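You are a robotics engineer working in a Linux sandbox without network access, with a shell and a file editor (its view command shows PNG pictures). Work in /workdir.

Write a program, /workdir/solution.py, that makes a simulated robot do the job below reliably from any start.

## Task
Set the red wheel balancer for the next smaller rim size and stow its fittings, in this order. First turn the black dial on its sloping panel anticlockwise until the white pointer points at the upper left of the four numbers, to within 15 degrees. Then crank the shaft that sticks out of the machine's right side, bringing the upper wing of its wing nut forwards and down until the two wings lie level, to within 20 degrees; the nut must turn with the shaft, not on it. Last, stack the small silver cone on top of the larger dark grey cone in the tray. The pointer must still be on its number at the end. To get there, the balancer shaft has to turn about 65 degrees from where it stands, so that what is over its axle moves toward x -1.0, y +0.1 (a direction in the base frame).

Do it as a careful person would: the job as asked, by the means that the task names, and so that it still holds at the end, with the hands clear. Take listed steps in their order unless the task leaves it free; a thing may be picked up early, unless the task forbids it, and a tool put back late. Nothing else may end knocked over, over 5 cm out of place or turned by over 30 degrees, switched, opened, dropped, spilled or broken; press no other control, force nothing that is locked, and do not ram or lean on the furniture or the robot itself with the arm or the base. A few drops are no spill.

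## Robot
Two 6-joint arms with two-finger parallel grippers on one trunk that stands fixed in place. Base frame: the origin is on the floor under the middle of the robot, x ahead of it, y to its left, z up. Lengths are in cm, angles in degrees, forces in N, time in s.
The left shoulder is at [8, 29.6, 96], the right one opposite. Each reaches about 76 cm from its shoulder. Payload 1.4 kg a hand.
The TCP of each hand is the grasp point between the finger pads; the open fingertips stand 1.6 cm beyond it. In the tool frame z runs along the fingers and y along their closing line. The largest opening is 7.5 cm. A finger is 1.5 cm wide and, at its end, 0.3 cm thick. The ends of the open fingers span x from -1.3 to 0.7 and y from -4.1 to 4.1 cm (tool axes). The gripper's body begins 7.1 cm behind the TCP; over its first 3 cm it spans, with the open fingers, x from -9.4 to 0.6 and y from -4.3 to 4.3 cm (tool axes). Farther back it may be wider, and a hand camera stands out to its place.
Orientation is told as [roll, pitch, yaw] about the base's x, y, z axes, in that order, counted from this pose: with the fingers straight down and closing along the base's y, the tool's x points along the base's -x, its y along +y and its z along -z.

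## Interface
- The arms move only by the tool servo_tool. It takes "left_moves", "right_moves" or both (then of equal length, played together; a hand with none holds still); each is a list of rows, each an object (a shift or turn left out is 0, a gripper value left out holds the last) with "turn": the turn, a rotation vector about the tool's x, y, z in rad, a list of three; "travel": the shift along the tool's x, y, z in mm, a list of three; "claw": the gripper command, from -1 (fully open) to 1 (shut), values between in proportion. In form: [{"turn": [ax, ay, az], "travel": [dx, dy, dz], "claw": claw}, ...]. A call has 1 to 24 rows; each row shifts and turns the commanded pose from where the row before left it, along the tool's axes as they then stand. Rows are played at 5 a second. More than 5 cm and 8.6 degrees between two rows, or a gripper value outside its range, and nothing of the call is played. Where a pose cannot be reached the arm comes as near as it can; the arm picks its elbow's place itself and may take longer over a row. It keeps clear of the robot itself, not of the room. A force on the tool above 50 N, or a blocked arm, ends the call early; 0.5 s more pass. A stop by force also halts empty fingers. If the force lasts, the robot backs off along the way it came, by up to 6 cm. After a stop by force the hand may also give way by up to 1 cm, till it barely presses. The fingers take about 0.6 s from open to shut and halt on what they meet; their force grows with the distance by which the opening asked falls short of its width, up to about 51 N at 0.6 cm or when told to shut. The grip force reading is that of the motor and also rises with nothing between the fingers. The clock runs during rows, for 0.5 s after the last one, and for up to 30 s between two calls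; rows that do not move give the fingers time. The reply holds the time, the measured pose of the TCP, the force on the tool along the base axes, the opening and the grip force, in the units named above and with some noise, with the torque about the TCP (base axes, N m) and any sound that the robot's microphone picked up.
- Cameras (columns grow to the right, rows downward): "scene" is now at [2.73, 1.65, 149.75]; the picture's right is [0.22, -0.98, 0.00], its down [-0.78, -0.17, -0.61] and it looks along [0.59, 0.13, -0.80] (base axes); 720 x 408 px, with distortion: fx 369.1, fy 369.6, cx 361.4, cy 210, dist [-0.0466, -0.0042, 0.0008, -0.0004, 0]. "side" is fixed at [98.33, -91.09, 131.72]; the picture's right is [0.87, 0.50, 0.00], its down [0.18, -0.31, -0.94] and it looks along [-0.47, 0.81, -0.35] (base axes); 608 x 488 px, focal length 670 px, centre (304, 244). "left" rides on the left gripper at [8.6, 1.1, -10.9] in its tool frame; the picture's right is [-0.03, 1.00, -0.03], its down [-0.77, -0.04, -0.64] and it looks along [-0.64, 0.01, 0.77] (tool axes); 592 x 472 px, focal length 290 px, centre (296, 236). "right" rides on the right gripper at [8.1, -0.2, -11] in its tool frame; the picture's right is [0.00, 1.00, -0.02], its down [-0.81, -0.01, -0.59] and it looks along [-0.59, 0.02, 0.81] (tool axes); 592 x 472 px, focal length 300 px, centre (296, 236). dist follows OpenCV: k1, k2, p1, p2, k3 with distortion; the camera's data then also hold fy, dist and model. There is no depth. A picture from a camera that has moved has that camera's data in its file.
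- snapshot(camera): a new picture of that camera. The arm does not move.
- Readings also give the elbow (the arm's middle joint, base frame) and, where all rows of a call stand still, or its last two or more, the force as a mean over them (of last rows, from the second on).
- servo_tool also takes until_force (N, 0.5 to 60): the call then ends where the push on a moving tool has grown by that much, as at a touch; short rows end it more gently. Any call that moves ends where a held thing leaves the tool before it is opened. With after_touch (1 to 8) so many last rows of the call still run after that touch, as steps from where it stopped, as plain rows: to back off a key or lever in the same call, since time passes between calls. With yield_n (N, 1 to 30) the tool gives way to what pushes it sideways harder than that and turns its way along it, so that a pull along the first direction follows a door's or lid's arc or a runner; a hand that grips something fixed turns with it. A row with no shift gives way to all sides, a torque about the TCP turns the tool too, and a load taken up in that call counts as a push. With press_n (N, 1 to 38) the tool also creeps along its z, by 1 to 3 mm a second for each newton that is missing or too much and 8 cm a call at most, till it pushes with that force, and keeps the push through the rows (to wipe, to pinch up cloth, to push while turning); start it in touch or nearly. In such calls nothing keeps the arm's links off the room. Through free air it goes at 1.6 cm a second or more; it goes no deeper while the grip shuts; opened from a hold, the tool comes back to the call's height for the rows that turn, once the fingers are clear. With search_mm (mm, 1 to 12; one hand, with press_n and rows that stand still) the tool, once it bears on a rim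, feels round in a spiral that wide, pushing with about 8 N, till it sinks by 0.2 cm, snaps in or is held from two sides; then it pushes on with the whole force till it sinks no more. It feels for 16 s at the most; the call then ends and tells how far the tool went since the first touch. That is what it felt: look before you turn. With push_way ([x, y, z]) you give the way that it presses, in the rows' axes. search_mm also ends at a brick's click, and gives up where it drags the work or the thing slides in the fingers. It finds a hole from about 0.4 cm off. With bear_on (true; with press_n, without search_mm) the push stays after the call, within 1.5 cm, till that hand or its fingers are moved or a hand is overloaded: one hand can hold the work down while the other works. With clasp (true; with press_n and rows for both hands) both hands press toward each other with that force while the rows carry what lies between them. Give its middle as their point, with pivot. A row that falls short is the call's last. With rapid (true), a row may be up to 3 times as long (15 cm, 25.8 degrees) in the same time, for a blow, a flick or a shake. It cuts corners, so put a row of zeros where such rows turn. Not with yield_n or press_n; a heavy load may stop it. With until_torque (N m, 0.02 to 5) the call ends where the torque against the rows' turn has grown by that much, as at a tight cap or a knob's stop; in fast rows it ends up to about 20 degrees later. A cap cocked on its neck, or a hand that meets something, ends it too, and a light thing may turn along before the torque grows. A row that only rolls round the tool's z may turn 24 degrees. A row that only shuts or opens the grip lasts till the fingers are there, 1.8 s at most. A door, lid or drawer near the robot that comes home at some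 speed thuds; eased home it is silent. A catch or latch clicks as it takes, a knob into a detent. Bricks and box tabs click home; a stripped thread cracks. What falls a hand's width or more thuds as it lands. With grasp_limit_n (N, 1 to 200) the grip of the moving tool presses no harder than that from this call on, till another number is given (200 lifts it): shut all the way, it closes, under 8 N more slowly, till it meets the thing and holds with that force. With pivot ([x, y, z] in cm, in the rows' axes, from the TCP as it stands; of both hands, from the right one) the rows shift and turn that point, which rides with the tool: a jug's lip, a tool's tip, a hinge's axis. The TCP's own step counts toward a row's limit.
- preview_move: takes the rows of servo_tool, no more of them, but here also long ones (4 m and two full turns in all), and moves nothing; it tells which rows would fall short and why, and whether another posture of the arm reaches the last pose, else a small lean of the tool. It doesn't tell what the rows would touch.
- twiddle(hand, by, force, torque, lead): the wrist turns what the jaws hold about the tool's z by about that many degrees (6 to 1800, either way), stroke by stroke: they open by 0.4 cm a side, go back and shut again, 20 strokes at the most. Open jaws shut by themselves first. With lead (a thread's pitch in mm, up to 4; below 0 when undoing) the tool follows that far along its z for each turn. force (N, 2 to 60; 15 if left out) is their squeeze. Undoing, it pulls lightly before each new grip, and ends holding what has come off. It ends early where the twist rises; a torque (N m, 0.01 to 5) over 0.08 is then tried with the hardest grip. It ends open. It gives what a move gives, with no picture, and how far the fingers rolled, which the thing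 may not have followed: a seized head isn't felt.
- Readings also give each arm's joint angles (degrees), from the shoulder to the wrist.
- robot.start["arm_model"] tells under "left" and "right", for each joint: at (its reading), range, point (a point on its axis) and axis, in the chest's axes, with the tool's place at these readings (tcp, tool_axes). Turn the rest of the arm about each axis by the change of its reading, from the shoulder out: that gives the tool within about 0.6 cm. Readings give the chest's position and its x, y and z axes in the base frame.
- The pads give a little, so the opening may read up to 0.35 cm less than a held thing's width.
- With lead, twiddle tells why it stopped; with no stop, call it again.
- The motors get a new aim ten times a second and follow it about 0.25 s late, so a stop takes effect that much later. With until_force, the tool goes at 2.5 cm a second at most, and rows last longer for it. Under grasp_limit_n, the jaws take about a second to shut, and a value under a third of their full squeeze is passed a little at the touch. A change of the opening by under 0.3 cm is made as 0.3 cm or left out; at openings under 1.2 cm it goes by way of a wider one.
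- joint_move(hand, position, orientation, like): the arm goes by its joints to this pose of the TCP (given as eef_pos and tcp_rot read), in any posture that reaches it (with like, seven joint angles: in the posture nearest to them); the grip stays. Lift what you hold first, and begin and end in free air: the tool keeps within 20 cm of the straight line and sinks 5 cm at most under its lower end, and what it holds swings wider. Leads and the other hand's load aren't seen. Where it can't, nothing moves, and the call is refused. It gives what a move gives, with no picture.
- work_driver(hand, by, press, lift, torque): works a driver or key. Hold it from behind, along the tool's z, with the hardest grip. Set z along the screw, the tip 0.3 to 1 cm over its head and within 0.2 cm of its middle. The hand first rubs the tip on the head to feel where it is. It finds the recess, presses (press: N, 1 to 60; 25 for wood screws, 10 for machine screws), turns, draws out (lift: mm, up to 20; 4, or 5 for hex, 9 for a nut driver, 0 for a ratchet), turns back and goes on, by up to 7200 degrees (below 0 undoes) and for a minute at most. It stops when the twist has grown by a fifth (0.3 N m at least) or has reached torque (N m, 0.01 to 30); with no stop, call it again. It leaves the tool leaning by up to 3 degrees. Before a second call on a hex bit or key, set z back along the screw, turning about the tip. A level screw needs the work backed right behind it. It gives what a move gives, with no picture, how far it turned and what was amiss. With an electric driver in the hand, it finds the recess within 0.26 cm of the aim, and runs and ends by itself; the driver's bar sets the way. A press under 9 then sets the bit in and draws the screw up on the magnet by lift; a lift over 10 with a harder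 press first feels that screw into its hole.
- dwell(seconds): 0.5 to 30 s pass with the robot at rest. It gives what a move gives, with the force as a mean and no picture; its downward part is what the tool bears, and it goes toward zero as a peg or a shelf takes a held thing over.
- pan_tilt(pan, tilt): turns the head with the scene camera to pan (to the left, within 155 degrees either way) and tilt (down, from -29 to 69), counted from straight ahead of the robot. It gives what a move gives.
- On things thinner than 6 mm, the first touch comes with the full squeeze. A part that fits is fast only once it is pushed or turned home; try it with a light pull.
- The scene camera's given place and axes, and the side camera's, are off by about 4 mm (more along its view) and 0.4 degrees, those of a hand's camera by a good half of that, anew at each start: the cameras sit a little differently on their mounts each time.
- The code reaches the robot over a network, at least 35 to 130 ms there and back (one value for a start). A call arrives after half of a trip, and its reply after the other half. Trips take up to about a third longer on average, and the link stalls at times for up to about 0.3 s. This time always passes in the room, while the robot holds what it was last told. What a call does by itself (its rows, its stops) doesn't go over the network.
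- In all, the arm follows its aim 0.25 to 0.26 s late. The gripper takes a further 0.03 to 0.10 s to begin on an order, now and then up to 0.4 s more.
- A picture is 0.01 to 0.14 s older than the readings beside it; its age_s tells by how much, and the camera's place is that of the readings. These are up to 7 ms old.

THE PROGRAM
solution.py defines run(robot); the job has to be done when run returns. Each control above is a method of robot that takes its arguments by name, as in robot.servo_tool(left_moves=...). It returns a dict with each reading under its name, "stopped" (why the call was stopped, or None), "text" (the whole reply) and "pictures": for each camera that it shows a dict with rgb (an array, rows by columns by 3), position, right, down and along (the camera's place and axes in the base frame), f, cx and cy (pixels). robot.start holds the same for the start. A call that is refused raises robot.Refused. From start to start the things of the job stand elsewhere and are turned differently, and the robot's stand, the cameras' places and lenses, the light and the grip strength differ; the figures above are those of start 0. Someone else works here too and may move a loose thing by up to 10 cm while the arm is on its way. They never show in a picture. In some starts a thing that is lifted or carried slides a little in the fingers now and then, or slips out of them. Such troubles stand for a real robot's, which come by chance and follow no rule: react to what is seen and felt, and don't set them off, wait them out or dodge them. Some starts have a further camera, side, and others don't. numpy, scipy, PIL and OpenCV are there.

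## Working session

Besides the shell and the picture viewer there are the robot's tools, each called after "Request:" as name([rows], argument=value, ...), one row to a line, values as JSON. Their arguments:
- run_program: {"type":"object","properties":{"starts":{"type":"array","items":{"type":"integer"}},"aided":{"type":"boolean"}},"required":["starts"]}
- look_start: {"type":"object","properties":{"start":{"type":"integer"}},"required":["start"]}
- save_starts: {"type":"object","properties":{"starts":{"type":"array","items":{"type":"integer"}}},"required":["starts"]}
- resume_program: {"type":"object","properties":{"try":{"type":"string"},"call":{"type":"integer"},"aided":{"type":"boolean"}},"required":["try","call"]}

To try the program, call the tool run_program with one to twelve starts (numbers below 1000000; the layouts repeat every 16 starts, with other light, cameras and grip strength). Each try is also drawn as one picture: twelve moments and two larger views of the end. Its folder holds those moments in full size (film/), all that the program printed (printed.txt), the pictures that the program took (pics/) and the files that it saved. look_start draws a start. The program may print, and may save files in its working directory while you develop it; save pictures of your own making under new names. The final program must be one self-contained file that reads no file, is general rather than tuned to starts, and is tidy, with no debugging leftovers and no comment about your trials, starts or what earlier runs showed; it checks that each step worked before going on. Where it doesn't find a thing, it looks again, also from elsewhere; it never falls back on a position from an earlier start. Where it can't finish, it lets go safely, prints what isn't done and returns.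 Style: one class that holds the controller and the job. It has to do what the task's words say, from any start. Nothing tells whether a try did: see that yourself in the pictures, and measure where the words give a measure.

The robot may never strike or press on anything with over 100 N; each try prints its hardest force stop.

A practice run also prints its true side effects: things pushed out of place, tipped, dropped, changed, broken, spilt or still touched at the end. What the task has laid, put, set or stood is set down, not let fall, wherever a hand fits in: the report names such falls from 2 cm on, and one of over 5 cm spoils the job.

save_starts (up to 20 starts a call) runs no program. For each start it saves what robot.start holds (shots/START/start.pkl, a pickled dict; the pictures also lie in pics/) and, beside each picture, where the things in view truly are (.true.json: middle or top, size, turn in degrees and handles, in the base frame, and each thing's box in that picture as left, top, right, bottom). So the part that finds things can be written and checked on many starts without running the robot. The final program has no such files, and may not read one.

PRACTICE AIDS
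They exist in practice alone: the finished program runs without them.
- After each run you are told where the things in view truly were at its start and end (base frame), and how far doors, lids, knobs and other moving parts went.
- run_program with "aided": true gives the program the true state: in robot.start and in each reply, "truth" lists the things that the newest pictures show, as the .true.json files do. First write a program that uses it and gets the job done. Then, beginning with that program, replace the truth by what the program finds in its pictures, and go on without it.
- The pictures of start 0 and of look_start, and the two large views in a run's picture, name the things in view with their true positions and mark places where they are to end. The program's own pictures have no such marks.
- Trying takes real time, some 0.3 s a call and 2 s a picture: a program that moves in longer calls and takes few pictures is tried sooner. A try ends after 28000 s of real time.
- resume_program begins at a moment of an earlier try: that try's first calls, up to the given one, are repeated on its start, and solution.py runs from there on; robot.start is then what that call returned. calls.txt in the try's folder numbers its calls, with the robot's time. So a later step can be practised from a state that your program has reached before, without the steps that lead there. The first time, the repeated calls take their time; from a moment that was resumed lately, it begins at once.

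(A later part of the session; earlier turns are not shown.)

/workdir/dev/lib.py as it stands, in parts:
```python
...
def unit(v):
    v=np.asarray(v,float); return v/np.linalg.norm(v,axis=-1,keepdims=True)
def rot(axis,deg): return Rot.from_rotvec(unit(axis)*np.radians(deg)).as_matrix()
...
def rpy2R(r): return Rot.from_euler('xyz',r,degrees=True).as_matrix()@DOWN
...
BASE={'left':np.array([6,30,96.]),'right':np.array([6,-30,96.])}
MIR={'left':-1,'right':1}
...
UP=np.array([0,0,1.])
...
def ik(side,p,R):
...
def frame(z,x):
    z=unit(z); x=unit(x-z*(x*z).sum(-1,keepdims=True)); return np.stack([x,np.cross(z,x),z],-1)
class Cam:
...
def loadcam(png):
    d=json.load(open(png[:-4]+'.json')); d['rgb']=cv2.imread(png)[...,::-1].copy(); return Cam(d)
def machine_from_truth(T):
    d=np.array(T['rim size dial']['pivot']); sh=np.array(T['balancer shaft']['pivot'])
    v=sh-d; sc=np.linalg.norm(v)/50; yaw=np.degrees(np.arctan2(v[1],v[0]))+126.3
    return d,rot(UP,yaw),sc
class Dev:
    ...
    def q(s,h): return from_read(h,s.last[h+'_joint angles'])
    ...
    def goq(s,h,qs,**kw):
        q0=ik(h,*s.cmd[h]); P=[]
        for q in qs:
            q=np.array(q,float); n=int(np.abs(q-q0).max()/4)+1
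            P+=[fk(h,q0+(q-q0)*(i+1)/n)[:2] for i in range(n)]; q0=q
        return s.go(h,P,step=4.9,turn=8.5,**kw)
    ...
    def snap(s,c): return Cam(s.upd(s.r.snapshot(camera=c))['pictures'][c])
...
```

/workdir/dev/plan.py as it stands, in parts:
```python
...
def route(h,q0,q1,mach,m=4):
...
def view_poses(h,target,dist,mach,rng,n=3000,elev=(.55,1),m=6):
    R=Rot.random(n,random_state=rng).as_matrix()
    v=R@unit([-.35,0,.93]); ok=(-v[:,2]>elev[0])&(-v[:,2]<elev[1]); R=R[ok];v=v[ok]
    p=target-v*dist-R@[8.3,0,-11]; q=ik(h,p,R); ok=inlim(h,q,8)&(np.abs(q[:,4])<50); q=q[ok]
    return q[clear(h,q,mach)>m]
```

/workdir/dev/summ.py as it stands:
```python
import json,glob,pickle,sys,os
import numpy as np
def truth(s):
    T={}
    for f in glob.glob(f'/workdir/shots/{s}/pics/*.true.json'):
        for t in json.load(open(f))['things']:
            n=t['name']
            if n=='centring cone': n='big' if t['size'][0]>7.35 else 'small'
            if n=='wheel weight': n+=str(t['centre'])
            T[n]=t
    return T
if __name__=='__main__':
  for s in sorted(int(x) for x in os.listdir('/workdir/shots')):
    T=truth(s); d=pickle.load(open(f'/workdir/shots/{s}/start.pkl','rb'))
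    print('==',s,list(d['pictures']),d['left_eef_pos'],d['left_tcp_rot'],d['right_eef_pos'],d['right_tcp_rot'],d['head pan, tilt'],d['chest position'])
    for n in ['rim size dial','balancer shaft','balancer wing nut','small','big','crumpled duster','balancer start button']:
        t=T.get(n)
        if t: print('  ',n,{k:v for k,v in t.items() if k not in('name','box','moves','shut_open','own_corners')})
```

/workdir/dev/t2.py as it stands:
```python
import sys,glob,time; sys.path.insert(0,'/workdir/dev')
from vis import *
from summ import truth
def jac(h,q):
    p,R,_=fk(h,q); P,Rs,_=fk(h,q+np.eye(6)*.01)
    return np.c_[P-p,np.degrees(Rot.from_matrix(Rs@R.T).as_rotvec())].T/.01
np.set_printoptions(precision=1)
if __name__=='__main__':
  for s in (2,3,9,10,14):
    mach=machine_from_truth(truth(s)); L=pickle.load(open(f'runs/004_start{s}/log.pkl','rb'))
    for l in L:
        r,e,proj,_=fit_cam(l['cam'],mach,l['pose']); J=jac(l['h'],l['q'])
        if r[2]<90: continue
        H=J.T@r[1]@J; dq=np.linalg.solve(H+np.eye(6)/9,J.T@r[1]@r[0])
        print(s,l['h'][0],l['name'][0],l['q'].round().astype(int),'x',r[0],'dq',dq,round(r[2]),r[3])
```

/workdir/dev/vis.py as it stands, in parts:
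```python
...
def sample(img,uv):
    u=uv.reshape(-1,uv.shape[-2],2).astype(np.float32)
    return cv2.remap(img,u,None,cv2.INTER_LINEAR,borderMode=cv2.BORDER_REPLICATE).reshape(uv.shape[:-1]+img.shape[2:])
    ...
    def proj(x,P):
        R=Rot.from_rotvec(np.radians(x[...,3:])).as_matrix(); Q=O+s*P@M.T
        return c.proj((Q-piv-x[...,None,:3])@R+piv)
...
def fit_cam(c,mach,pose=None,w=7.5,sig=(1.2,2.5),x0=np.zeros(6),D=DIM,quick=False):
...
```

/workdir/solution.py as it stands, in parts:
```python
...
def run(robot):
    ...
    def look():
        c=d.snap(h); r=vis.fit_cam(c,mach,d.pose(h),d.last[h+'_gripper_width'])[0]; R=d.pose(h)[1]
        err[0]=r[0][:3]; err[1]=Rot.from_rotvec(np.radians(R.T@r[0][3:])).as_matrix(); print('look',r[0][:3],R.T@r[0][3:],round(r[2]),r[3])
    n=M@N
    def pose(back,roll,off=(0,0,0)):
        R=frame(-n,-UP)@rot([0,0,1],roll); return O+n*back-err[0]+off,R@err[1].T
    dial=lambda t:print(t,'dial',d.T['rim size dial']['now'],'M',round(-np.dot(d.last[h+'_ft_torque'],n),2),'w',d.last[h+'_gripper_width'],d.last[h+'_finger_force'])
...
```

Request:
run_program(starts=[14], aided=true)

```text
start 14: the program crashed; ended at 2 s after 1 calls; force stops 0; side effects: none; picture: runs/005_start14/film.png
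truly, at the start (base frame, cm): rim size dial middle [68.1, -37.3, 95.9], turned to 160.0 degrees (shut 0.0, open 240.0); balancer shaft middle [22.9, -42.1, 72.5], turned to 25.0 degrees (shut 0.0, open 360.0); centring cone middle [49.9, -6.1, 89.8], turned -138.0 degrees; centring cone middle [41.5, -19.6, 90.2], turned 119.0 degrees; wheel weight middle [34.4, -7.4, 88.4], turned 74.0 degrees; wheel weight middle [55.9, 12.7, 88.4], turned -122.0 degrees; wheel weight middle [44.1, 4.7, 88.4], turned -118.0 degrees; wheel weight middle [67.2, 23.4, 88.4], turned -140.0 degrees; crumpled duster middle [57.1, -19.3, 91.0], its own corners [[57.5, -4.0, 88.1], [42.3, -22.6, 88.0], [56.9, -34.0, 88.1], [71.3, -15.3, 88.1]], 51% lying open; balancer wing nut middle [14.9, -49.3, 72.5], turned to 0.0 degrees (shut 0.0, open 180.0); spanner middle [65.4, 11.3, 88.3], turned -136.0 degrees; balancer start button middle [58.9, -43.8, 94.1], slid to -0.0 (shut 0.0, open 0.6); balancer calibrate button middle [62.5, -47.7, 98.9], slid to -0.0 (shut 0.0, open 0.6)
truly, at the end (base frame, cm): rim size dial middle [68.1, -37.3, 95.9], turned to 160.0 degrees (shut 0.0, open 240.0); balancer shaft middle [22.9, -42.1, 72.5], turned to 25.0 degrees (shut 0.0, open 360.0); centring cone middle [49.9, -6.1, 89.8], turned -138.0 degrees; centring cone middle [41.5, -19.6, 90.2], turned 119.0 degrees; wheel weight middle [55.9, 12.7, 88.4], turned -122.0 degrees; wheel weight middle [44.1, 4.7, 88.4], turned -118.0 degrees; wheel weight middle [67.2, 23.4, 88.4], turned -140.0 degrees; wheel weight middle [34.4, -7.4, 88.4], turned 74.0 degrees; spanner middle [65.4, 11.3, 88.3], turned -136.0 degrees; crumpled duster middle [57.1, -19.3, 91.0], its own corners [[57.5, -4.0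, 88.1], [42.3, -22.6, 88.0], [56.9, -34.0, 88.1], [71.3, -15.3, 88.1]], 51% lying open; balancer start button middle [58.9, -43.8, 94.1], slid to -0.0 (shut 0.0, open 0.6); balancer calibrate button middle [62.5, -47.7, 98.9], slid to -0.0 (shut 0.0, open 0.6); balancer wing nut middle [14.9, -49.3, 72.5], turned to 0.0 degrees (shut 0.0, open 180.0)
truly, parts that move: rim size dial turns from 0 (shut) to 240 (open) degrees: 160 at the start, 160 to 160 on the way, 160 at the end; balancer shaft turns from 0 (shut) to 360 (open) degrees: 25 at the start, 25 to 25 on the way, 25 at the end; balancer wing nut turns from 0 (shut) to 180 (open) degrees: 0 at the start, 0 to 0 on the way, 0 at the end; balancer start button slides from 0 (shut) to 6 (open) mm: -0 at the start, -0 to -0 on the way, -0 at the end; balancer calibrate button slides from 0 (shut) to 6 (open) mm: -0 at the start, -0 to -0 on the way, -0 at the end
Traceback (most recent call last):
  File "solution.py", line 17, in run
    d.goq(h,[ik(h,*pose(14,40))],claw=-.5,wait=1); look()
    ~~~~~^^^^^^^^^^^^^^^^^^^^^^^^^^^^^^^^^^^^^^^^
  File "/workdir/dev/lib.py", line 102, in goq
    q=np.array(q,float); n=int(np.abs(q-q0).max()/4)+1
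                           ~~~^^^^^^^^^^^^^^^^^^^^^^
ValueError: cannot convert float NaN to integer
```

```bash
cd /workdir; python3 - <<'E'
s=open('solution.py').read()
s=s.replace("R=frame(-n,-UP)@rot([0,0,1],roll); return O+n*back-err[0]+off,R@err[1].T","R=rot(-n,roll)@rot(M[:,1],-18 if back>7 else -7)@frame(-n,-UP); return O+n*back-err[0]+off,err[1].T@R")
s=s.replace("np.radians(R.T@r[0][3:])).as_matrix()","np.radians(r[0][3:])).as_matrix()").replace("r[0][:3],R.T@r[0][3:]","r[0]").replace("-18 if back>7 else -7","-20 if back>7 else -12")
open('solution.py','w').write(s)
E
```

```text
(no output)
```

Request:
run_program(starts=[14], aided=true)

```text
start 14: the program crashed; ended at 2 s after 1 calls; force stops 0; side effects: none; picture: runs/006_start14/film.png
truly, at the start (base frame, cm): rim size dial middle [68.1, -37.3, 95.9], turned to 160.0 degrees (shut 0.0, open 240.0); balancer shaft middle [22.9, -42.1, 72.5], turned to 25.0 degrees (shut 0.0, open 360.0); centring cone middle [49.9, -6.1, 89.8], turned -138.0 degrees; centring cone middle [41.5, -19.6, 90.2], turned 119.0 degrees; wheel weight middle [34.4, -7.4, 88.4], turned 74.0 degrees; wheel weight middle [55.9, 12.7, 88.4], turned -122.0 degrees; wheel weight middle [44.1, 4.7, 88.4], turned -118.0 degrees; wheel weight middle [67.2, 23.4, 88.4], turned -140.0 degrees; crumpled duster middle [57.1, -19.3, 91.0], its own corners [[57.5, -4.0, 88.1], [42.3, -22.6, 88.0], [56.9, -34.0, 88.1], [71.3, -15.3, 88.1]], 51% lying open; balancer wing nut middle [14.9, -49.3, 72.5], turned to 0.0 degrees (shut 0.0, open 180.0); spanner middle [65.4, 11.3, 88.3], turned -136.0 degrees; balancer start button middle [58.9, -43.8, 94.1], slid to -0.0 (shut 0.0, open 0.6); balancer calibrate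 button middle [62.5, -47.7, 98.9], slid to -0.0 (shut 0.0, open 0.6)
truly, at the end (base frame, cm): rim size dial middle [68.1, -37.3, 95.9], turned to 160.0 degrees (shut 0.0, open 240.0); balancer shaft middle [22.9, -42.1, 72.5], turned to 25.0 degrees (shut 0.0, open 360.0); centring cone middle [49.9, -6.1, 89.8], turned -138.0 degrees; centring cone middle [41.5, -19.6, 90.2], turned 119.0 degrees; wheel weight middle [55.9, 12.7, 88.4], turned -122.0 degrees; wheel weight middle [44.1, 4.7, 88.4], turned -118.0 degrees; wheel weight middle [67.2, 23.4, 88.4], turned -140.0 degrees; wheel weight middle [34.4, -7.4, 88.4], turned 74.0 degrees; spanner middle [65.4, 11.3, 88.3], turned -136.0 degrees; crumpled duster middle [57.1, -19.3, 91.0], its own corners [[57.5, -4.0, 88.1], [42.3, -22.6, 88.0], [56.9, -34.0, 88.1], [71.3, -15.3, 88.1]], 51% lying open; balancer start button middle [58.9, -43.8, 94.1], slid to -0.0 (shut 0.0, open 0.6); balancer calibrate button middle [62.5, -47.7, 98.9], slid to -0.0 (shut 0.0, open 0.6); balancer wing nut middle [14.9, -49.3, 72.5], turned to 0.0 degrees (shut 0.0, open 180.0)
truly, parts that move: rim size dial turns from 0 (shut) to 240 (open) degrees: 160 at the start, 160 to 160 on the way, 160 at the end; balancer shaft turns from 0 (shut) to 360 (open) degrees: 25 at the start, 25 to 25 on the way, 25 at the end; balancer wing nut turns from 0 (shut) to 180 (open) degrees: 0 at the start, 0 to 0 on the way, 0 at the end; balancer start button slides from 0 (shut) to 6 (open) mm: -0 at the start, -0 to -0 on the way, -0 at the end; balancer calibrate button slides from 0 (shut) to 6 (open) mm: -0 at the start, -0 to -0 on the way, -0 at the end
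Traceback (most recent call last):
  File "solution.py", line 17, in run
    d.goq(h,[ik(h,*pose(14,40))],claw=-.5,wait=1); look()
    ~~~~~^^^^^^^^^^^^^^^^^^^^^^^^^^^^^^^^^^^^^^^^
  File "/workdir/dev/lib.py", line 102, in goq
    q=np.array(q,float); n=int(np.abs(q-q0).max()/4)+1
                           ~~~^^^^^^^^^^^^^^^^^^^^^^
ValueError: cannot convert float NaN to integer
```

```bash
cd /workdir; sed -n 13,15p solution.py; python3 - <<'E'
import sys; sys.path.insert(0,'/workdir/dev')
from plan import *
from summ import truth
O,M,s=machine_from_truth(truth(14)); n=M@N
for back,t in((14,-20),(14,-28),(6,-12),(6,-18),(2.3,-12)):
  for roll in(40,0,-40):
    R=rot(-n,roll)@rot(M[:,1],t)@frame(-n,-UP); print(back,t,roll,ik('right',O+n*back,R).round())
E
```

```text
    n=M@N
    def pose(back,roll,off=(0,0,0)):
        R=rot(-n,roll)@rot(M[:,1],-20 if back>7 else -12)@frame(-n,-UP); return O+n*back-err[0]+off,err[1].T@R
14 -20 40 [ 10.  nan  nan  nan -55.  90.]
14 -20 0 [ 10.  40.  50.  45. -49.  37.]
14 -20 -40 [  9.  36.  57.  36. -35.  -5.]
14 -28 40 [ 12.  nan  nan  nan -64.  95.]
14 -28 0 [ 11.  34.  66.  26. -54.  30.]
14 -28 -40 [  9.  28.  75.  17. -34. -10.]
6 -12 40 [  3.  nan  nan  nan -43.  82.]
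6 -12 0 [  3.  57.  29.  54. -39.  36.]
6 -12 -40 [  4.  57.  30.  50. -32.  -4.]
6 -18 40 [  5.  nan  nan  nan -50.  83.]
6 -18 0 [  4.  48.  49.  36. -43.  33.]
6 -18 -40 [  4.  45.  54.  30. -31.  -8.]
2.3 -12 40 [  1.  nan  nan  nan -42.  79.]
2.3 -12 0 [  1.  62.  26.  50. -38.  34.]
2.3 -12 -40 [  2.  62.  26.  48. -30.  -6.]
```

```bash
cd /workdir; python3 - <<'E'
s=open('solution.py').read()
s=s.replace("R=rot(-n,roll)@rot(M[:,1],-20 if back>7 else -12)@frame(-n,-UP);","z=unit([.8,-.3,-.55]); c=rot(-n,roll-20)@M[:,1]; z=unit(z-c*(z@c)); R=frame(z,np.cross(c,z));")
open('solution.py','w').write(s)
import sys; sys.path.insert(0,'/workdir/dev')
from plan import *
from summ import truth
O,M,s=mach=machine_from_truth(truth(14)); n=M@N
for back in(14,2.3):
  for roll in(40,0,-40):
    z=unit([.8,-.3,-.55]); c=rot(-n,roll-20)@M[:,1]; z=unit(z-c*(z@c)); R=frame(z,np.cross(c,z)); print(back,roll,ik('right',O+n*back,R).round())
E
```

```text
14 40 [  5.  nan  nan  nan -35.  64.]
14 0 [  9.  38.  53.  40. -42.  15.]
14 -40 [  8.  30.  68.  27. -25. -26.]
2.3 40 [ -1.  nan  nan  nan -32.  58.]
2.3 0 [  2.  49.  55.  24. -36.   9.]
2.3 -40 [  1.  43.  68.  13. -19. -31.]
```

Request:
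run_program(starts=[14], aided=true)

```text
start 14: the program crashed; ended at 2 s after 1 calls; force stops 0; side effects: none; picture: runs/007_start14/film.png
truly, at the start (base frame, cm): rim size dial middle [68.1, -37.3, 95.9], turned to 160.0 degrees (shut 0.0, open 240.0); balancer shaft middle [22.9, -42.1, 72.5], turned to 25.0 degrees (shut 0.0, open 360.0); centring cone middle [49.9, -6.1, 89.8], turned -138.0 degrees; centring cone middle [41.5, -19.6, 90.2], turned 119.0 degrees; wheel weight middle [34.4, -7.4, 88.4], turned 74.0 degrees; wheel weight middle [55.9, 12.7, 88.4], turned -122.0 degrees; wheel weight middle [44.1, 4.7, 88.4], turned -118.0 degrees; wheel weight middle [67.2, 23.4, 88.4], turned -140.0 degrees; crumpled duster middle [57.1, -19.3, 91.0], its own corners [[57.5, -4.0, 88.1], [42.3, -22.6, 88.0], [56.9, -34.0, 88.1], [71.3, -15.3, 88.1]], 51% lying open; balancer wing nut middle [14.9, -49.3, 72.5], turned to 0.0 degrees (shut 0.0, open 180.0); spanner middle [65.4, 11.3, 88.3], turned -136.0 degrees; balancer start button middle [58.9, -43.8, 94.1], slid to -0.0 (shut 0.0, open 0.6); balancer calibrate button middle [62.5, -47.7, 98.9], slid to -0.0 (shut 0.0, open 0.6)
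truly, at the end (base frame, cm): rim size dial middle [68.1, -37.3, 95.9], turned to 160.0 degrees (shut 0.0, open 240.0); balancer shaft middle [22.9, -42.1, 72.5], turned to 25.0 degrees (shut 0.0, open 360.0); centring cone middle [49.9, -6.1, 89.8], turned -138.0 degrees; centring cone middle [41.5, -19.6, 90.2], turned 119.0 degrees; wheel weight middle [55.9, 12.7, 88.4], turned -122.0 degrees; wheel weight middle [44.1, 4.7, 88.4], turned -118.0 degrees; wheel weight middle [67.2, 23.4, 88.4], turned -140.0 degrees; wheel weight middle [34.4, -7.4, 88.4], turned 74.0 degrees; spanner middle [65.4, 11.3, 88.3], turned -136.0 degrees; crumpled duster middle [57.1, -19.3, 91.0], its own corners [[57.5, -4.0, 88.1], [42.3, -22.6, 88.0], [56.9, -34.0, 88.1], [71.3, -15.3, 88.1]], 51% lying open; balancer start button middle [58.9, -43.8, 94.1], slid to -0.0 (shut 0.0, open 0.6); balancer calibrate button middle [62.5, -47.7, 98.9], slid to -0.0 (shut 0.0, open 0.6); balancer wing nut middle [14.9, -49.3, 72.5], turned to 0.0 degrees (shut 0.0, open 180.0)
truly, parts that move: rim size dial turns from 0 (shut) to 240 (open) degrees: 160 at the start, 160 to 160 on the way, 160 at the end; balancer shaft turns from 0 (shut) to 360 (open) degrees: 25 at the start, 25 to 25 on the way, 25 at the end; balancer wing nut turns from 0 (shut) to 180 (open) degrees: 0 at the start, 0 to 0 on the way, 0 at the end; balancer start button slides from 0 (shut) to 6 (open) mm: -0 at the start, -0 to -0 on the way, -0 at the end; balancer calibrate button slides from 0 (shut) to 6 (open) mm: -0 at the start, -0 to -0 on the way, -0 at the end
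Traceback (most recent call last):
  File "solution.py", line 17, in run
    d.goq(h,[ik(h,*pose(14,40))],claw=-.5,wait=1); look()
    ~~~~~^^^^^^^^^^^^^^^^^^^^^^^^^^^^^^^^^^^^^^^^
  File "/workdir/dev/lib.py", line 102, in goq
    q=np.array(q,float); n=int(np.abs(q-q0).max()/4)+1
                           ~~~^^^^^^^^^^^^^^^^^^^^^^
ValueError: cannot convert float NaN to integer
```

```bash
cd /workdir; sed -i 's/c=rot(-n,roll-20)/c=rot(-n,roll-45)/; s/unit(\[.8,-.3,-.55\])/unit([.85,-.25,-.45])/' solution.py; python3 - <<'E'
import sys; sys.path.insert(0,'/workdir/dev')
from plan import *
from summ import truth
O,M,s=mach=machine_from_truth(truth(14)); n=M@N
for back in(14,2.3):
  for roll in(40,0,-40):
    z=unit([.85,-.25,-.45]); c=rot(-n,roll-45)@M[:,1]; z=unit(z-c*(z@c)); R=frame(z,np.cross(c,z)); print(back,roll,ik('right',O+n*back,R).round(),ik('right',O+n*back-[-1.4,-.4,2],rot([0,1,0],6)@R).round())
E
```

```text
14 40 [ 10.  40.  50.  44. -47.  31.] [ 10.  57.  20.  63. -46.  32.]
14 0 [  9.  26.  81.  10. -30. -17.] [  9.  33.  70.  20. -30. -16.]
14 -40 [  6.  29.  68.  32. -11. -49.] [  6.  39.  54.  43. -11. -48.]
2.3 40 [  3.  50.  53.  26. -41.  25.] [  3.  68.  21.  47. -41.  25.]
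2.3 0 [  1.  40.  79.  -4. -24. -20.] [  1.  47.  67.   7. -24. -20.]
2.3 -40 [ -2.  42.  67.  19.  -6. -53.] [ -1.  52.  50.  32.  -6. -53.]
```

Request:
run_program(starts=[14], aided=true)

```text
start 14: the program ran to its end; ended at 52 s after 35 calls; force stops 0; side effects: none; picture: runs/008_start14/film.png
truly, at the start (base frame, cm): rim size dial middle [68.1, -37.3, 95.9], turned to 160.0 degrees (shut 0.0, open 240.0); balancer shaft middle [22.9, -42.1, 72.5], turned to 25.0 degrees (shut 0.0, open 360.0); centring cone middle [49.9, -6.1, 89.8], turned -138.0 degrees; centring cone middle [41.5, -19.6, 90.2], turned 119.0 degrees; wheel weight middle [34.4, -7.4, 88.4], turned 74.0 degrees; wheel weight middle [55.9, 12.7, 88.4], turned -122.0 degrees; wheel weight middle [44.1, 4.7, 88.4], turned -118.0 degrees; wheel weight middle [67.2, 23.4, 88.4], turned -140.0 degrees; crumpled duster middle [57.1, -19.3, 91.0], its own corners [[57.5, -4.0, 88.1], [42.3, -22.6, 88.0], [56.9, -34.0, 88.1], [71.3, -15.3, 88.1]], 51% lying open; balancer wing nut middle [14.9, -49.3, 72.5], turned to 0.0 degrees (shut 0.0, open 180.0); spanner middle [65.4, 11.3, 88.3], turned -136.0 degrees; balancer start button middle [58.9, -43.8, 94.1], slid to -0.0 (shut 0.0, open 0.6); balancer calibrate button middle [62.5, -47.7, 98.9], slid to -0.0 (shut 0.0, open 0.6)
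truly, at the end (base frame, cm): rim size dial middle [68.1, -37.3, 95.9], turned to 84.5 degrees (shut 0.0, open 240.0); balancer shaft middle [22.9, -42.1, 72.5], turned to 25.0 degrees (shut 0.0, open 360.0); centring cone middle [49.9, -6.1, 89.8], turned -138.0 degrees; centring cone middle [41.5, -19.6, 90.2], turned 119.0 degrees; balancer start button middle [58.9, -43.8, 94.1], slid to -0.0 (shut 0.0, open 0.6); balancer calibrate button middle [62.5, -47.7, 98.9], slid to -0.0 (shut 0.0, open 0.6); crumpled duster middle [57.2, -19.3, 91.0], its own corners [[57.5, -4.0, 88.2], [42.3, -22.6, 88.0], [57.1, -34.0, 88.1], [71.2, -15.2, 88.1]], 51% lying open; wheel weight middle [55.9, 12.7, 88.4], turned -122.0 degrees; wheel weight middle [44.1, 4.7, 88.4], turned -118.0 degrees; wheel weight middle [67.2, 23.4, 88.4], turned -140.0 degrees; spanner middle [65.4, 11.3, 88.3], turned -136.0 degrees; weights bag middle [75.6, -4.3, 89.4]; wheel weight middle [34.4, -7.4, 88.4], turned 74.0 degrees
truly, parts that move: rim size dial turns from 0 (shut) to 240 (open) degrees: 160 at the start, 83.4 to 160 on the way, 84.5 at the end; balancer shaft turns from 0 (shut) to 360 (open) degrees: 25 at the start, 25 to 25 on the way, 25 at the end; balancer wing nut turns from 0 (shut) to 180 (open) degrees: 0 at the start, 0 to 0 on the way, 0 at the end; balancer start button slides from 0 (shut) to 6 (open) mm: -0 at the start, -0 to -0 on the way, -0 at the end; balancer calibrate button slides from 0 (shut) to 6 (open) mm: -0 at the start, -0 to -0 on the way, -0 at the end
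look [-0.26  0.87  0.29  2.01 -6.91 -0.36] 275 369
look [ 0.46  0.98  0.3   2.57 -5.68  0.69] 294 368
look [ 0.25  0.84  0.39  2.34 -5.92  0.84] 216 324
 t 10.2 p [ 67.22 -37.68  96.92] err [0.01 0.15 0.61] [-0.3 -0.2  0.2] F [1.5, 1.9, 1.6] M [0.0, 0.03, -0.01] w 5.6 0.2 q [  2.  55.  42.  36. -43.  23.]
shut dial 160.0 M 0.1 w 3.5 15.4
look [ 0.25  0.8   0.38  2.48 -6.37  0.42] 189 304
25 dial 143.9 M 0.13 w 3.5 15.9
open dial 143.8 M 0.09 w 5.0 0.0
10 dial 127.3 M 0.01 w 3.52 14.9
open dial 127.1 M 0.06 w 5.03 0.2
-5 dial 111.8 M 0.11 w 3.55 13.3
open dial 111.7 M 0.03 w 5.05 0.1
-20 dial 97.0 M -0.01 w 3.55 12.0
open dial 96.9 M 0.05 w 4.95 0.0
-35 dial 83.4 M 0.12 w 3.55 16.6
open dial 83.4 M 0.05 w 4.95 0.1
look [-0.83 -0.48  1.37  2.64 -5.    0.  ] 207 287
[-1. -0. -0.] t 43.1 p [ 67.23 -36.62  95.46] err [-0.47 -0.24  0.22] [-0.9  0.8  0.2] F [2.6, -0.9, 2.6] M [0.22, -0.08, 0.16] w 3.5 14.6 q [ -1.  45.  63.  24.  -9. -50.]
[1. 0. 0.] t 44.3 p [ 66.98 -36.9   95.76] err [-2.32 -0.52  0.52] [-2.4  4.6 -0.8] F [-18.7, 1.8, 1.3] M [-0.05, -0.16, 0.1] w 3.52 15.6 q [ -0.  48.  55.  32. -11. -50.]
[-0. -1. -0.] t 45.5 p [ 67.08 -36.98  95.62] err [-1.42  0.2   0.38] [-1.8  3.4 -0.4] F [0.1, 2.2, 5.7] M [-0.07, -0.02, -0.05] w 3.5 15.2 q [ -1.  47.  58.  29. -11. -50.]
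[0. 1. 0.] t 46.6 p [ 67.12 -36.62  95.62] err [-1.38 -1.04  0.38] [-1.3  3.5 -0.1] F [-0.7, -1.1, 5.0] M [0.08, 0.0, 0.11] w 3.5 14.6 q [  0.  47.  58.  29. -11. -50.]
[-0. -0. -1.] t 47.8 p [ 67.15 -36.9   95.5 ] err [-1.35 -0.52  1.06] [-0.7  3.2  0.1] F [-1.1, 2.1, 6.7] M [0.05, -0.25, 0.02] w 3.5 13.9 q [ -0.  46.  60.  27. -11. -50.]
[0. 0. 1.] t 48.9 p [ 67.1  -36.89  95.61] err [-1.4  -0.51 -0.43] [-1.1  3.4 -0.7] F [-15.5, 0.9, -0.8] M [-0.38, -0.5, -0.04] w 3.5 13.4 q [ -0.  46.  59.  28. -11. -50.]
look [-0.99 -0.76  1.44  2.85 -5.32  0.37] 295 430
```

```bash
cd /workdir; cat > dev/hull.py <<'E'
import sys,glob; sys.path.insert(0,'/workdir/dev')
from vis import *
from summ import truth
xs=np.arange(-34,-7,2.);ys=np.arange(-12,19,2.);zs=np.arange(-6.5,4,.25)
G=np.stack(np.meshgrid(xs,ys,zs,indexing='ij'),-1); P=G.reshape(-1,3); votes=[]
for s in (0,1,2,4,6,7,8,9,10,11,12,13,14,15,16,17,18,19):
    mach=machine_from_truth(truth(s)); c=loadcam(f'shots/{s}/pics/000_side.png'); r,e,proj,_=fit_cam(c,mach,sig=(.4,.35),quick=True)
    hsv=cv2.cvtColor(cv2.GaussianBlur(c.rgb,(0,0),1),cv2.COLOR_RGB2HSV); m=((hsv[...,0]>11)&(hsv[...,0]<40)&(hsv[...,1]>50)&(hsv[...,2]>30)).astype(np.uint8)
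    m=cv2.morphologyEx(m,cv2.MORPH_CLOSE,np.ones((5,5))).astype(np.float32)
    v=sample(m,proj(r[0],P)[None])[0].reshape(G.shape[:3])
    if v[6:9,5:11,5:22].mean()>.93: votes.append(v)
print(len(votes)); V=np.mean(votes,0)>.8
print('    ',' '.join(f'{y:4.0f}' for y in ys))
for i,x in enumerate(xs): print(f'{x:4.0f}',' '.join(f'{zs[V[i,j]].max():4.1f}' if V[i,j].any() else '   .' for j in range(len(ys))))
E
python3 dev/hull.py
cat > dev/t4.py <<'E'
import sys,glob,time; sys.path.insert(0,'/workdir/dev')
from vis import *
from summ import truth
from t2 import jac
np.set_printoptions(precision=1)
def run_items(run,s,h):
    d=pickle.load(open(f'shots/{s}/start.pkl','rb')); c0=Cam(d['pictures'][h]); R0=rpy2R(d[h+'_tcp_rot']); p0=np.array(d[h+'_eef_pos']); out=[]
    for f in sorted(glob.glob(f'runs/{run}_start{s}/pics/*{h}.png')):
        c=loadcam(f); A=c.R@c0.R.T; out.append((c,(c.p+A@(p0-c0.p),A@R0)))
    return out
if __name__=='__main__':
  for s,h,runs in((0,'left',['003']),(14,'right',['004','008']),(9,'right',['004']),(3,'right',['004']),(10,'left',['004'])):
    mach=machine_from_truth(truth(s)); obs=[]
    for run in runs:
        for c,pose in run_items(run,s,h):
            r=fit_cam(c,mach,pose,sig=(1.5,3.5))[0]; q=ik(h,*pose); R=pose[1]
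            if r[2]>120: obs.append((np.c_[jac(h,q),np.r_[R,0*R]],r[0],np.linalg.inv(np.linalg.inv(r[1])+np.diag([.15]*3+[.3]*3)**2)))
    A=np.diag(1/np.array([3]*6+[3]*3)**2)+sum(J.T@W@J for J,x,W in obs); th=np.linalg.solve(A,sum(J.T@W@x for J,x,W in obs))
    print(s,h,len(obs),th,'rms',np.sqrt(np.mean([(x-J@th)**2 for J,x,W in obs],0)).round(2).tolist())
E
python3 dev/t4.py
```

```text
17
      -12  -10   -8   -6   -4   -2    0    2    4    6    8   10   12   14   16   18
 -34    .    .    .    .    .    .    .    .    .    .    .    .    .    .    .    .
 -32    .    .    .    .    .    .    .    .    . -3.5 -4.0 -4.5 -3.8    .    .    .
 -30    .    .    .    .    .    .    . -2.2 -2.5 -2.5 -2.0 -1.2 -1.5 -5.8    .    .
 -28    .    .    .    .    .    .    . -2.0 -0.2  0.2  0.2  0.2 -1.2 -6.0    .    .
 -26    .    . -4.8  0.8  1.2  0.8  0.8  1.5  2.0  1.8  1.5  1.0  0.0    .    .    .
 -24    .    .  1.5  2.5  2.0  2.8  3.2  3.2  3.0  2.5  2.2  1.5  1.2 -0.5 -3.5    .
 -22    .    . -0.2  3.8  3.8  3.8  3.8  3.5  3.2  2.8  2.2  1.8  0.5 -1.5 -5.0    .
 -20    .    .  3.8  3.8  3.8  3.8  3.8  3.8  3.2  3.2  2.5  2.0  0.5 -4.2    .    .
 -18    .  3.8  3.8  3.8  3.8  3.8  3.8  3.8  3.2  2.8  2.2  1.8  1.2 -0.2    .    .
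 -16    .    .  3.8  3.8  3.0  2.0  2.0  2.0  2.8  2.8  1.5  0.5 -0.5 -2.0 -5.5    .
 -14    .    . -0.8  2.2  0.5 -4.0 -5.5 -6.5 -1.8 -0.8 -1.2 -2.8 -4.2 -5.0    .    .
 -12    .    .    . -3.5 -4.5 -5.5    .    .    .    . -4.2 -4.8    .    .    .    .
 -10    .    .    .    .    .    .    .    .    .    .    .    .    .    .    .    .
  -8    .    .    .    .    .    .    .    .    .    .    .    .    .    .    .    .
0 left 7 [ 0.7  1.4 -1.9  3.2 -1.3 -1.1  0.2  0.3 -0.1] rms [0.14, 0.33, 0.14, 0.25, 0.42, 0.38]
14 right 12 [-1.  -1.6  4.4 -8.2  2.   1.3  0.9 -0.3 -2. ] rms [0.66, 0.44, 0.39, 0.51, 0.49, 0.62]
9 right 5 [ 0.   2.7 -3.4  3.  -1.1 -3.3  0.1  0.   0.1] rms [0.15, 0.26, 0.22, 1.08, 0.71, 0.62]
3 right 5 [-0.9  1.2 -2.   3.2 -0.5  1.5 -0.4  0.2  0.3] rms [0.14, 0.17, 0.23, 0.3, 0.32, 0.23]
10 left 3 [-0.2  1.  -0.7  1.6 -0.2  1.3 -0.6  0.4  0.1] rms [0.01, 0.14, 0.02, 0.16, 0.41, 0.09]
```

```bash
cd /workdir; cat > solution.py <<'E'
import sys; sys.path.insert(0,'/workdir/dev')
from plan import *
from summ import truth
import os
def run(robot):
    d=Dev(robot); st=int(os.getcwd().split('start')[-1]); mach=O,M,s=machine_from_truth(truth(st%16)); rng=np.random.default_rng(st)
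    park={h:np.array([-MIR[h]*65,-18,95,75,0,0.]) for h in BASE}
    for h in BASE:
        p,R=d.pose(h); r=unit([*(p-BASE[h])[:2],0])
        d.goq(h,[ik(h,np.array([p[0],p[1],max(p[2],104)]),rot(np.cross(r,UP),25)@R),park[h]])
    log=[]
    for h in ('right','left'):
        Q=[]
        for name,t,dist in ([('cone',[-30,2,-4],32)] if h=='left' else [('shaft',[-27,-34,-18],38)])+[('dial',[-3,0,0],27),('dial',[-3,0,0],40)]:
            Q+=list(view_poses(h,O+s*M@t,dist,mach,rng,n=30000,elev=(.1,1),m=6)[:8])
        while Q:
            q0=ik(h,*d.cmd[h]); q=Q.pop(int(np.argmin([np.abs(q-q0).max() for q in Q])))
            try: d.goq(h,route(h,q0,q,mach),wait=2)
            except RuntimeError: continue
            c=d.snap(h); log.append(dict(h=h,cam=c,q=d.q(h),pose=d.pose(h),qc=q,q0=q0,F=d.last[h+'_ft_force']))
        d.goq(h,route(h,ik(h,*d.cmd[h]),park[h],mach))
    pickle.dump(log,open('log.pkl','wb'))
E
```

```text
(no output)
```

Request:
run_program(starts=[14,1], aided=true)

```text
start 14: the program ran to its end; ended at 157 s after 89 calls; force stops 0; side effects: none; picture: runs/009_start14/film.png
truly, at the start (base frame, cm): rim size dial middle [68.1, -37.3, 95.9], turned to 160.0 degrees (shut 0.0, open 240.0); balancer shaft middle [22.9, -42.1, 72.5], turned to 25.0 degrees (shut 0.0, open 360.0); centring cone middle [49.9, -6.1, 89.8], turned -138.0 degrees; centring cone middle [41.5, -19.6, 90.2], turned 119.0 degrees; wheel weight middle [34.4, -7.4, 88.4], turned 74.0 degrees; wheel weight middle [55.9, 12.7, 88.4], turned -122.0 degrees; wheel weight middle [44.1, 4.7, 88.4], turned -118.0 degrees; wheel weight middle [67.2, 23.4, 88.4], turned -140.0 degrees; crumpled duster middle [57.1, -19.3, 91.0], its own corners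 [[57.5, -4.0, 88.1], [42.3, -22.6, 88.0], [56.9, -34.0, 88.1], [71.3, -15.3, 88.1]], 51% lying open; balancer wing nut middle [14.9, -49.3, 72.5], turned to 0.0 degrees (shut 0.0, open 180.0); spanner middle [65.4, 11.3, 88.3], turned -136.0 degrees; balancer start button middle [58.9, -43.8, 94.1], slid to -0.0 (shut 0.0, open 0.6); balancer calibrate button middle [62.5, -47.7, 98.9], slid to -0.0 (shut 0.0, open 0.6)
truly, at the end (base frame, cm): rim size dial middle [68.1, -37.3, 95.9], turned to 160.0 degrees (shut 0.0, open 240.0); balancer shaft middle [22.9, -42.1, 72.5], turned to 25.0 degrees (shut 0.0, open 360.0); centring cone middle [49.9, -6.1, 89.8], turned -138.0 degrees; centring cone middle [41.5, -19.6, 90.2], turned 119.0 degrees
truly, parts that move: rim size dial turns from 0 (shut) to 240 (open) degrees: 160 at the start, 160 to 160 on the way, 160 at the end; balancer shaft turns from 0 (shut) to 360 (open) degrees: 25 at the start, 25 to 25 on the way, 25 at the end; balancer wing nut turns from 0 (shut) to 180 (open) degrees: 0 at the start, 0 to 0 on the way, 0 at the end; balancer start button slides from 0 (shut) to 6 (open) mm: -0 at the start, -0 to -0 on the way, -0 at the end; balancer calibrate button slides from 0 (shut) to 6 (open) mm: -0 at the start, -0 to -0 on the way, -0 at the end

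start 1: the program ran to its end; ended at 158 s after 87 calls; force stops 0; side effects: none; picture: runs/009_start1/film.png
truly, at the start (base frame, cm): rim size dial middle [73.4, 23.3, 87.7], turned to 160.0 degrees (shut 0.0, open 240.0); balancer shaft middle [50.8, -11.5, 66.3], turned to 25.0 degrees (shut 0.0, open 360.0); centring cone middle [40.8, 28.4, 82.0], turned -87.0 degrees; centring cone middle [42.5, 16.7, 82.3], turned 111.0 degrees; wheel weight middle [30.8, 30.7, 80.8], turned -69.0 degrees; wheel weight middle [31.2, 16.3, 80.9], turned -51.0 degrees; balancer wing nut middle [51.3, -21.4, 66.3], turned to -0.0 degrees (shut 0.0, open 180.0); wheel weight middle [29.1, 42.4, 80.8], turned -72.0 degrees; crumpled duster middle [54.4, 26.2, 83.5], its own corners [[44.0, 35.0, 80.5], [48.1, 14.5, 80.5], [64.8, 19.4, 81.7], [59.5, 38.1, 80.5]], 48% lying open; spanner middle [38.6, 48.7, 80.7], turned -85.0 degrees; weights bag middle [54.4, 47.7, 81.7]; wheel weight middle [28.7, 56.9, 80.8], turned -86.0 degrees
truly, at the end (base frame, cm): rim size dial middle [73.4, 23.3, 87.7], turned to 160.0 degrees (shut 0.0, open 240.0); balancer shaft middle [50.8, -11.5, 66.3], turned to 25.0 degrees (shut 0.0, open 360.0); centring cone middle [40.8, 28.4, 82.0], turned -87.0 degrees; centring cone middle [42.5, 16.7, 82.3], turned 111.0 degrees; wheel weight middle [28.7, 56.9, 80.8], turned -86.0 degrees; wheel weight middle [29.1, 42.4, 80.8], turned -72.0 degrees; spanner middle [38.6, 48.7, 80.7], turned -85.0 degrees; wheel weight middle [30.8, 30.7, 80.8], turned -69.0 degrees
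truly, parts that move: rim size dial turns from 0 (shut) to 240 (open) degrees: 160 at the start, 160 to 160 on the way, 160 at the end; balancer shaft turns from 0 (shut) to 360 (open) degrees: 25 at the start, 25 to 25 on the way, 25 at the end; balancer wing nut turns from 0 (shut) to 180 (open) degrees: -0 at the start, -0 to -0 on the way, -0 at the end; balancer start button slides from 0 (shut) to 6 (open) mm: -0 at the start, -0 to -0 on the way, -0 at the end; balancer calibrate button slides from 0 (shut) to 6 (open) mm: -0 at the start, -0 to -0 on the way, -0 at the end
```

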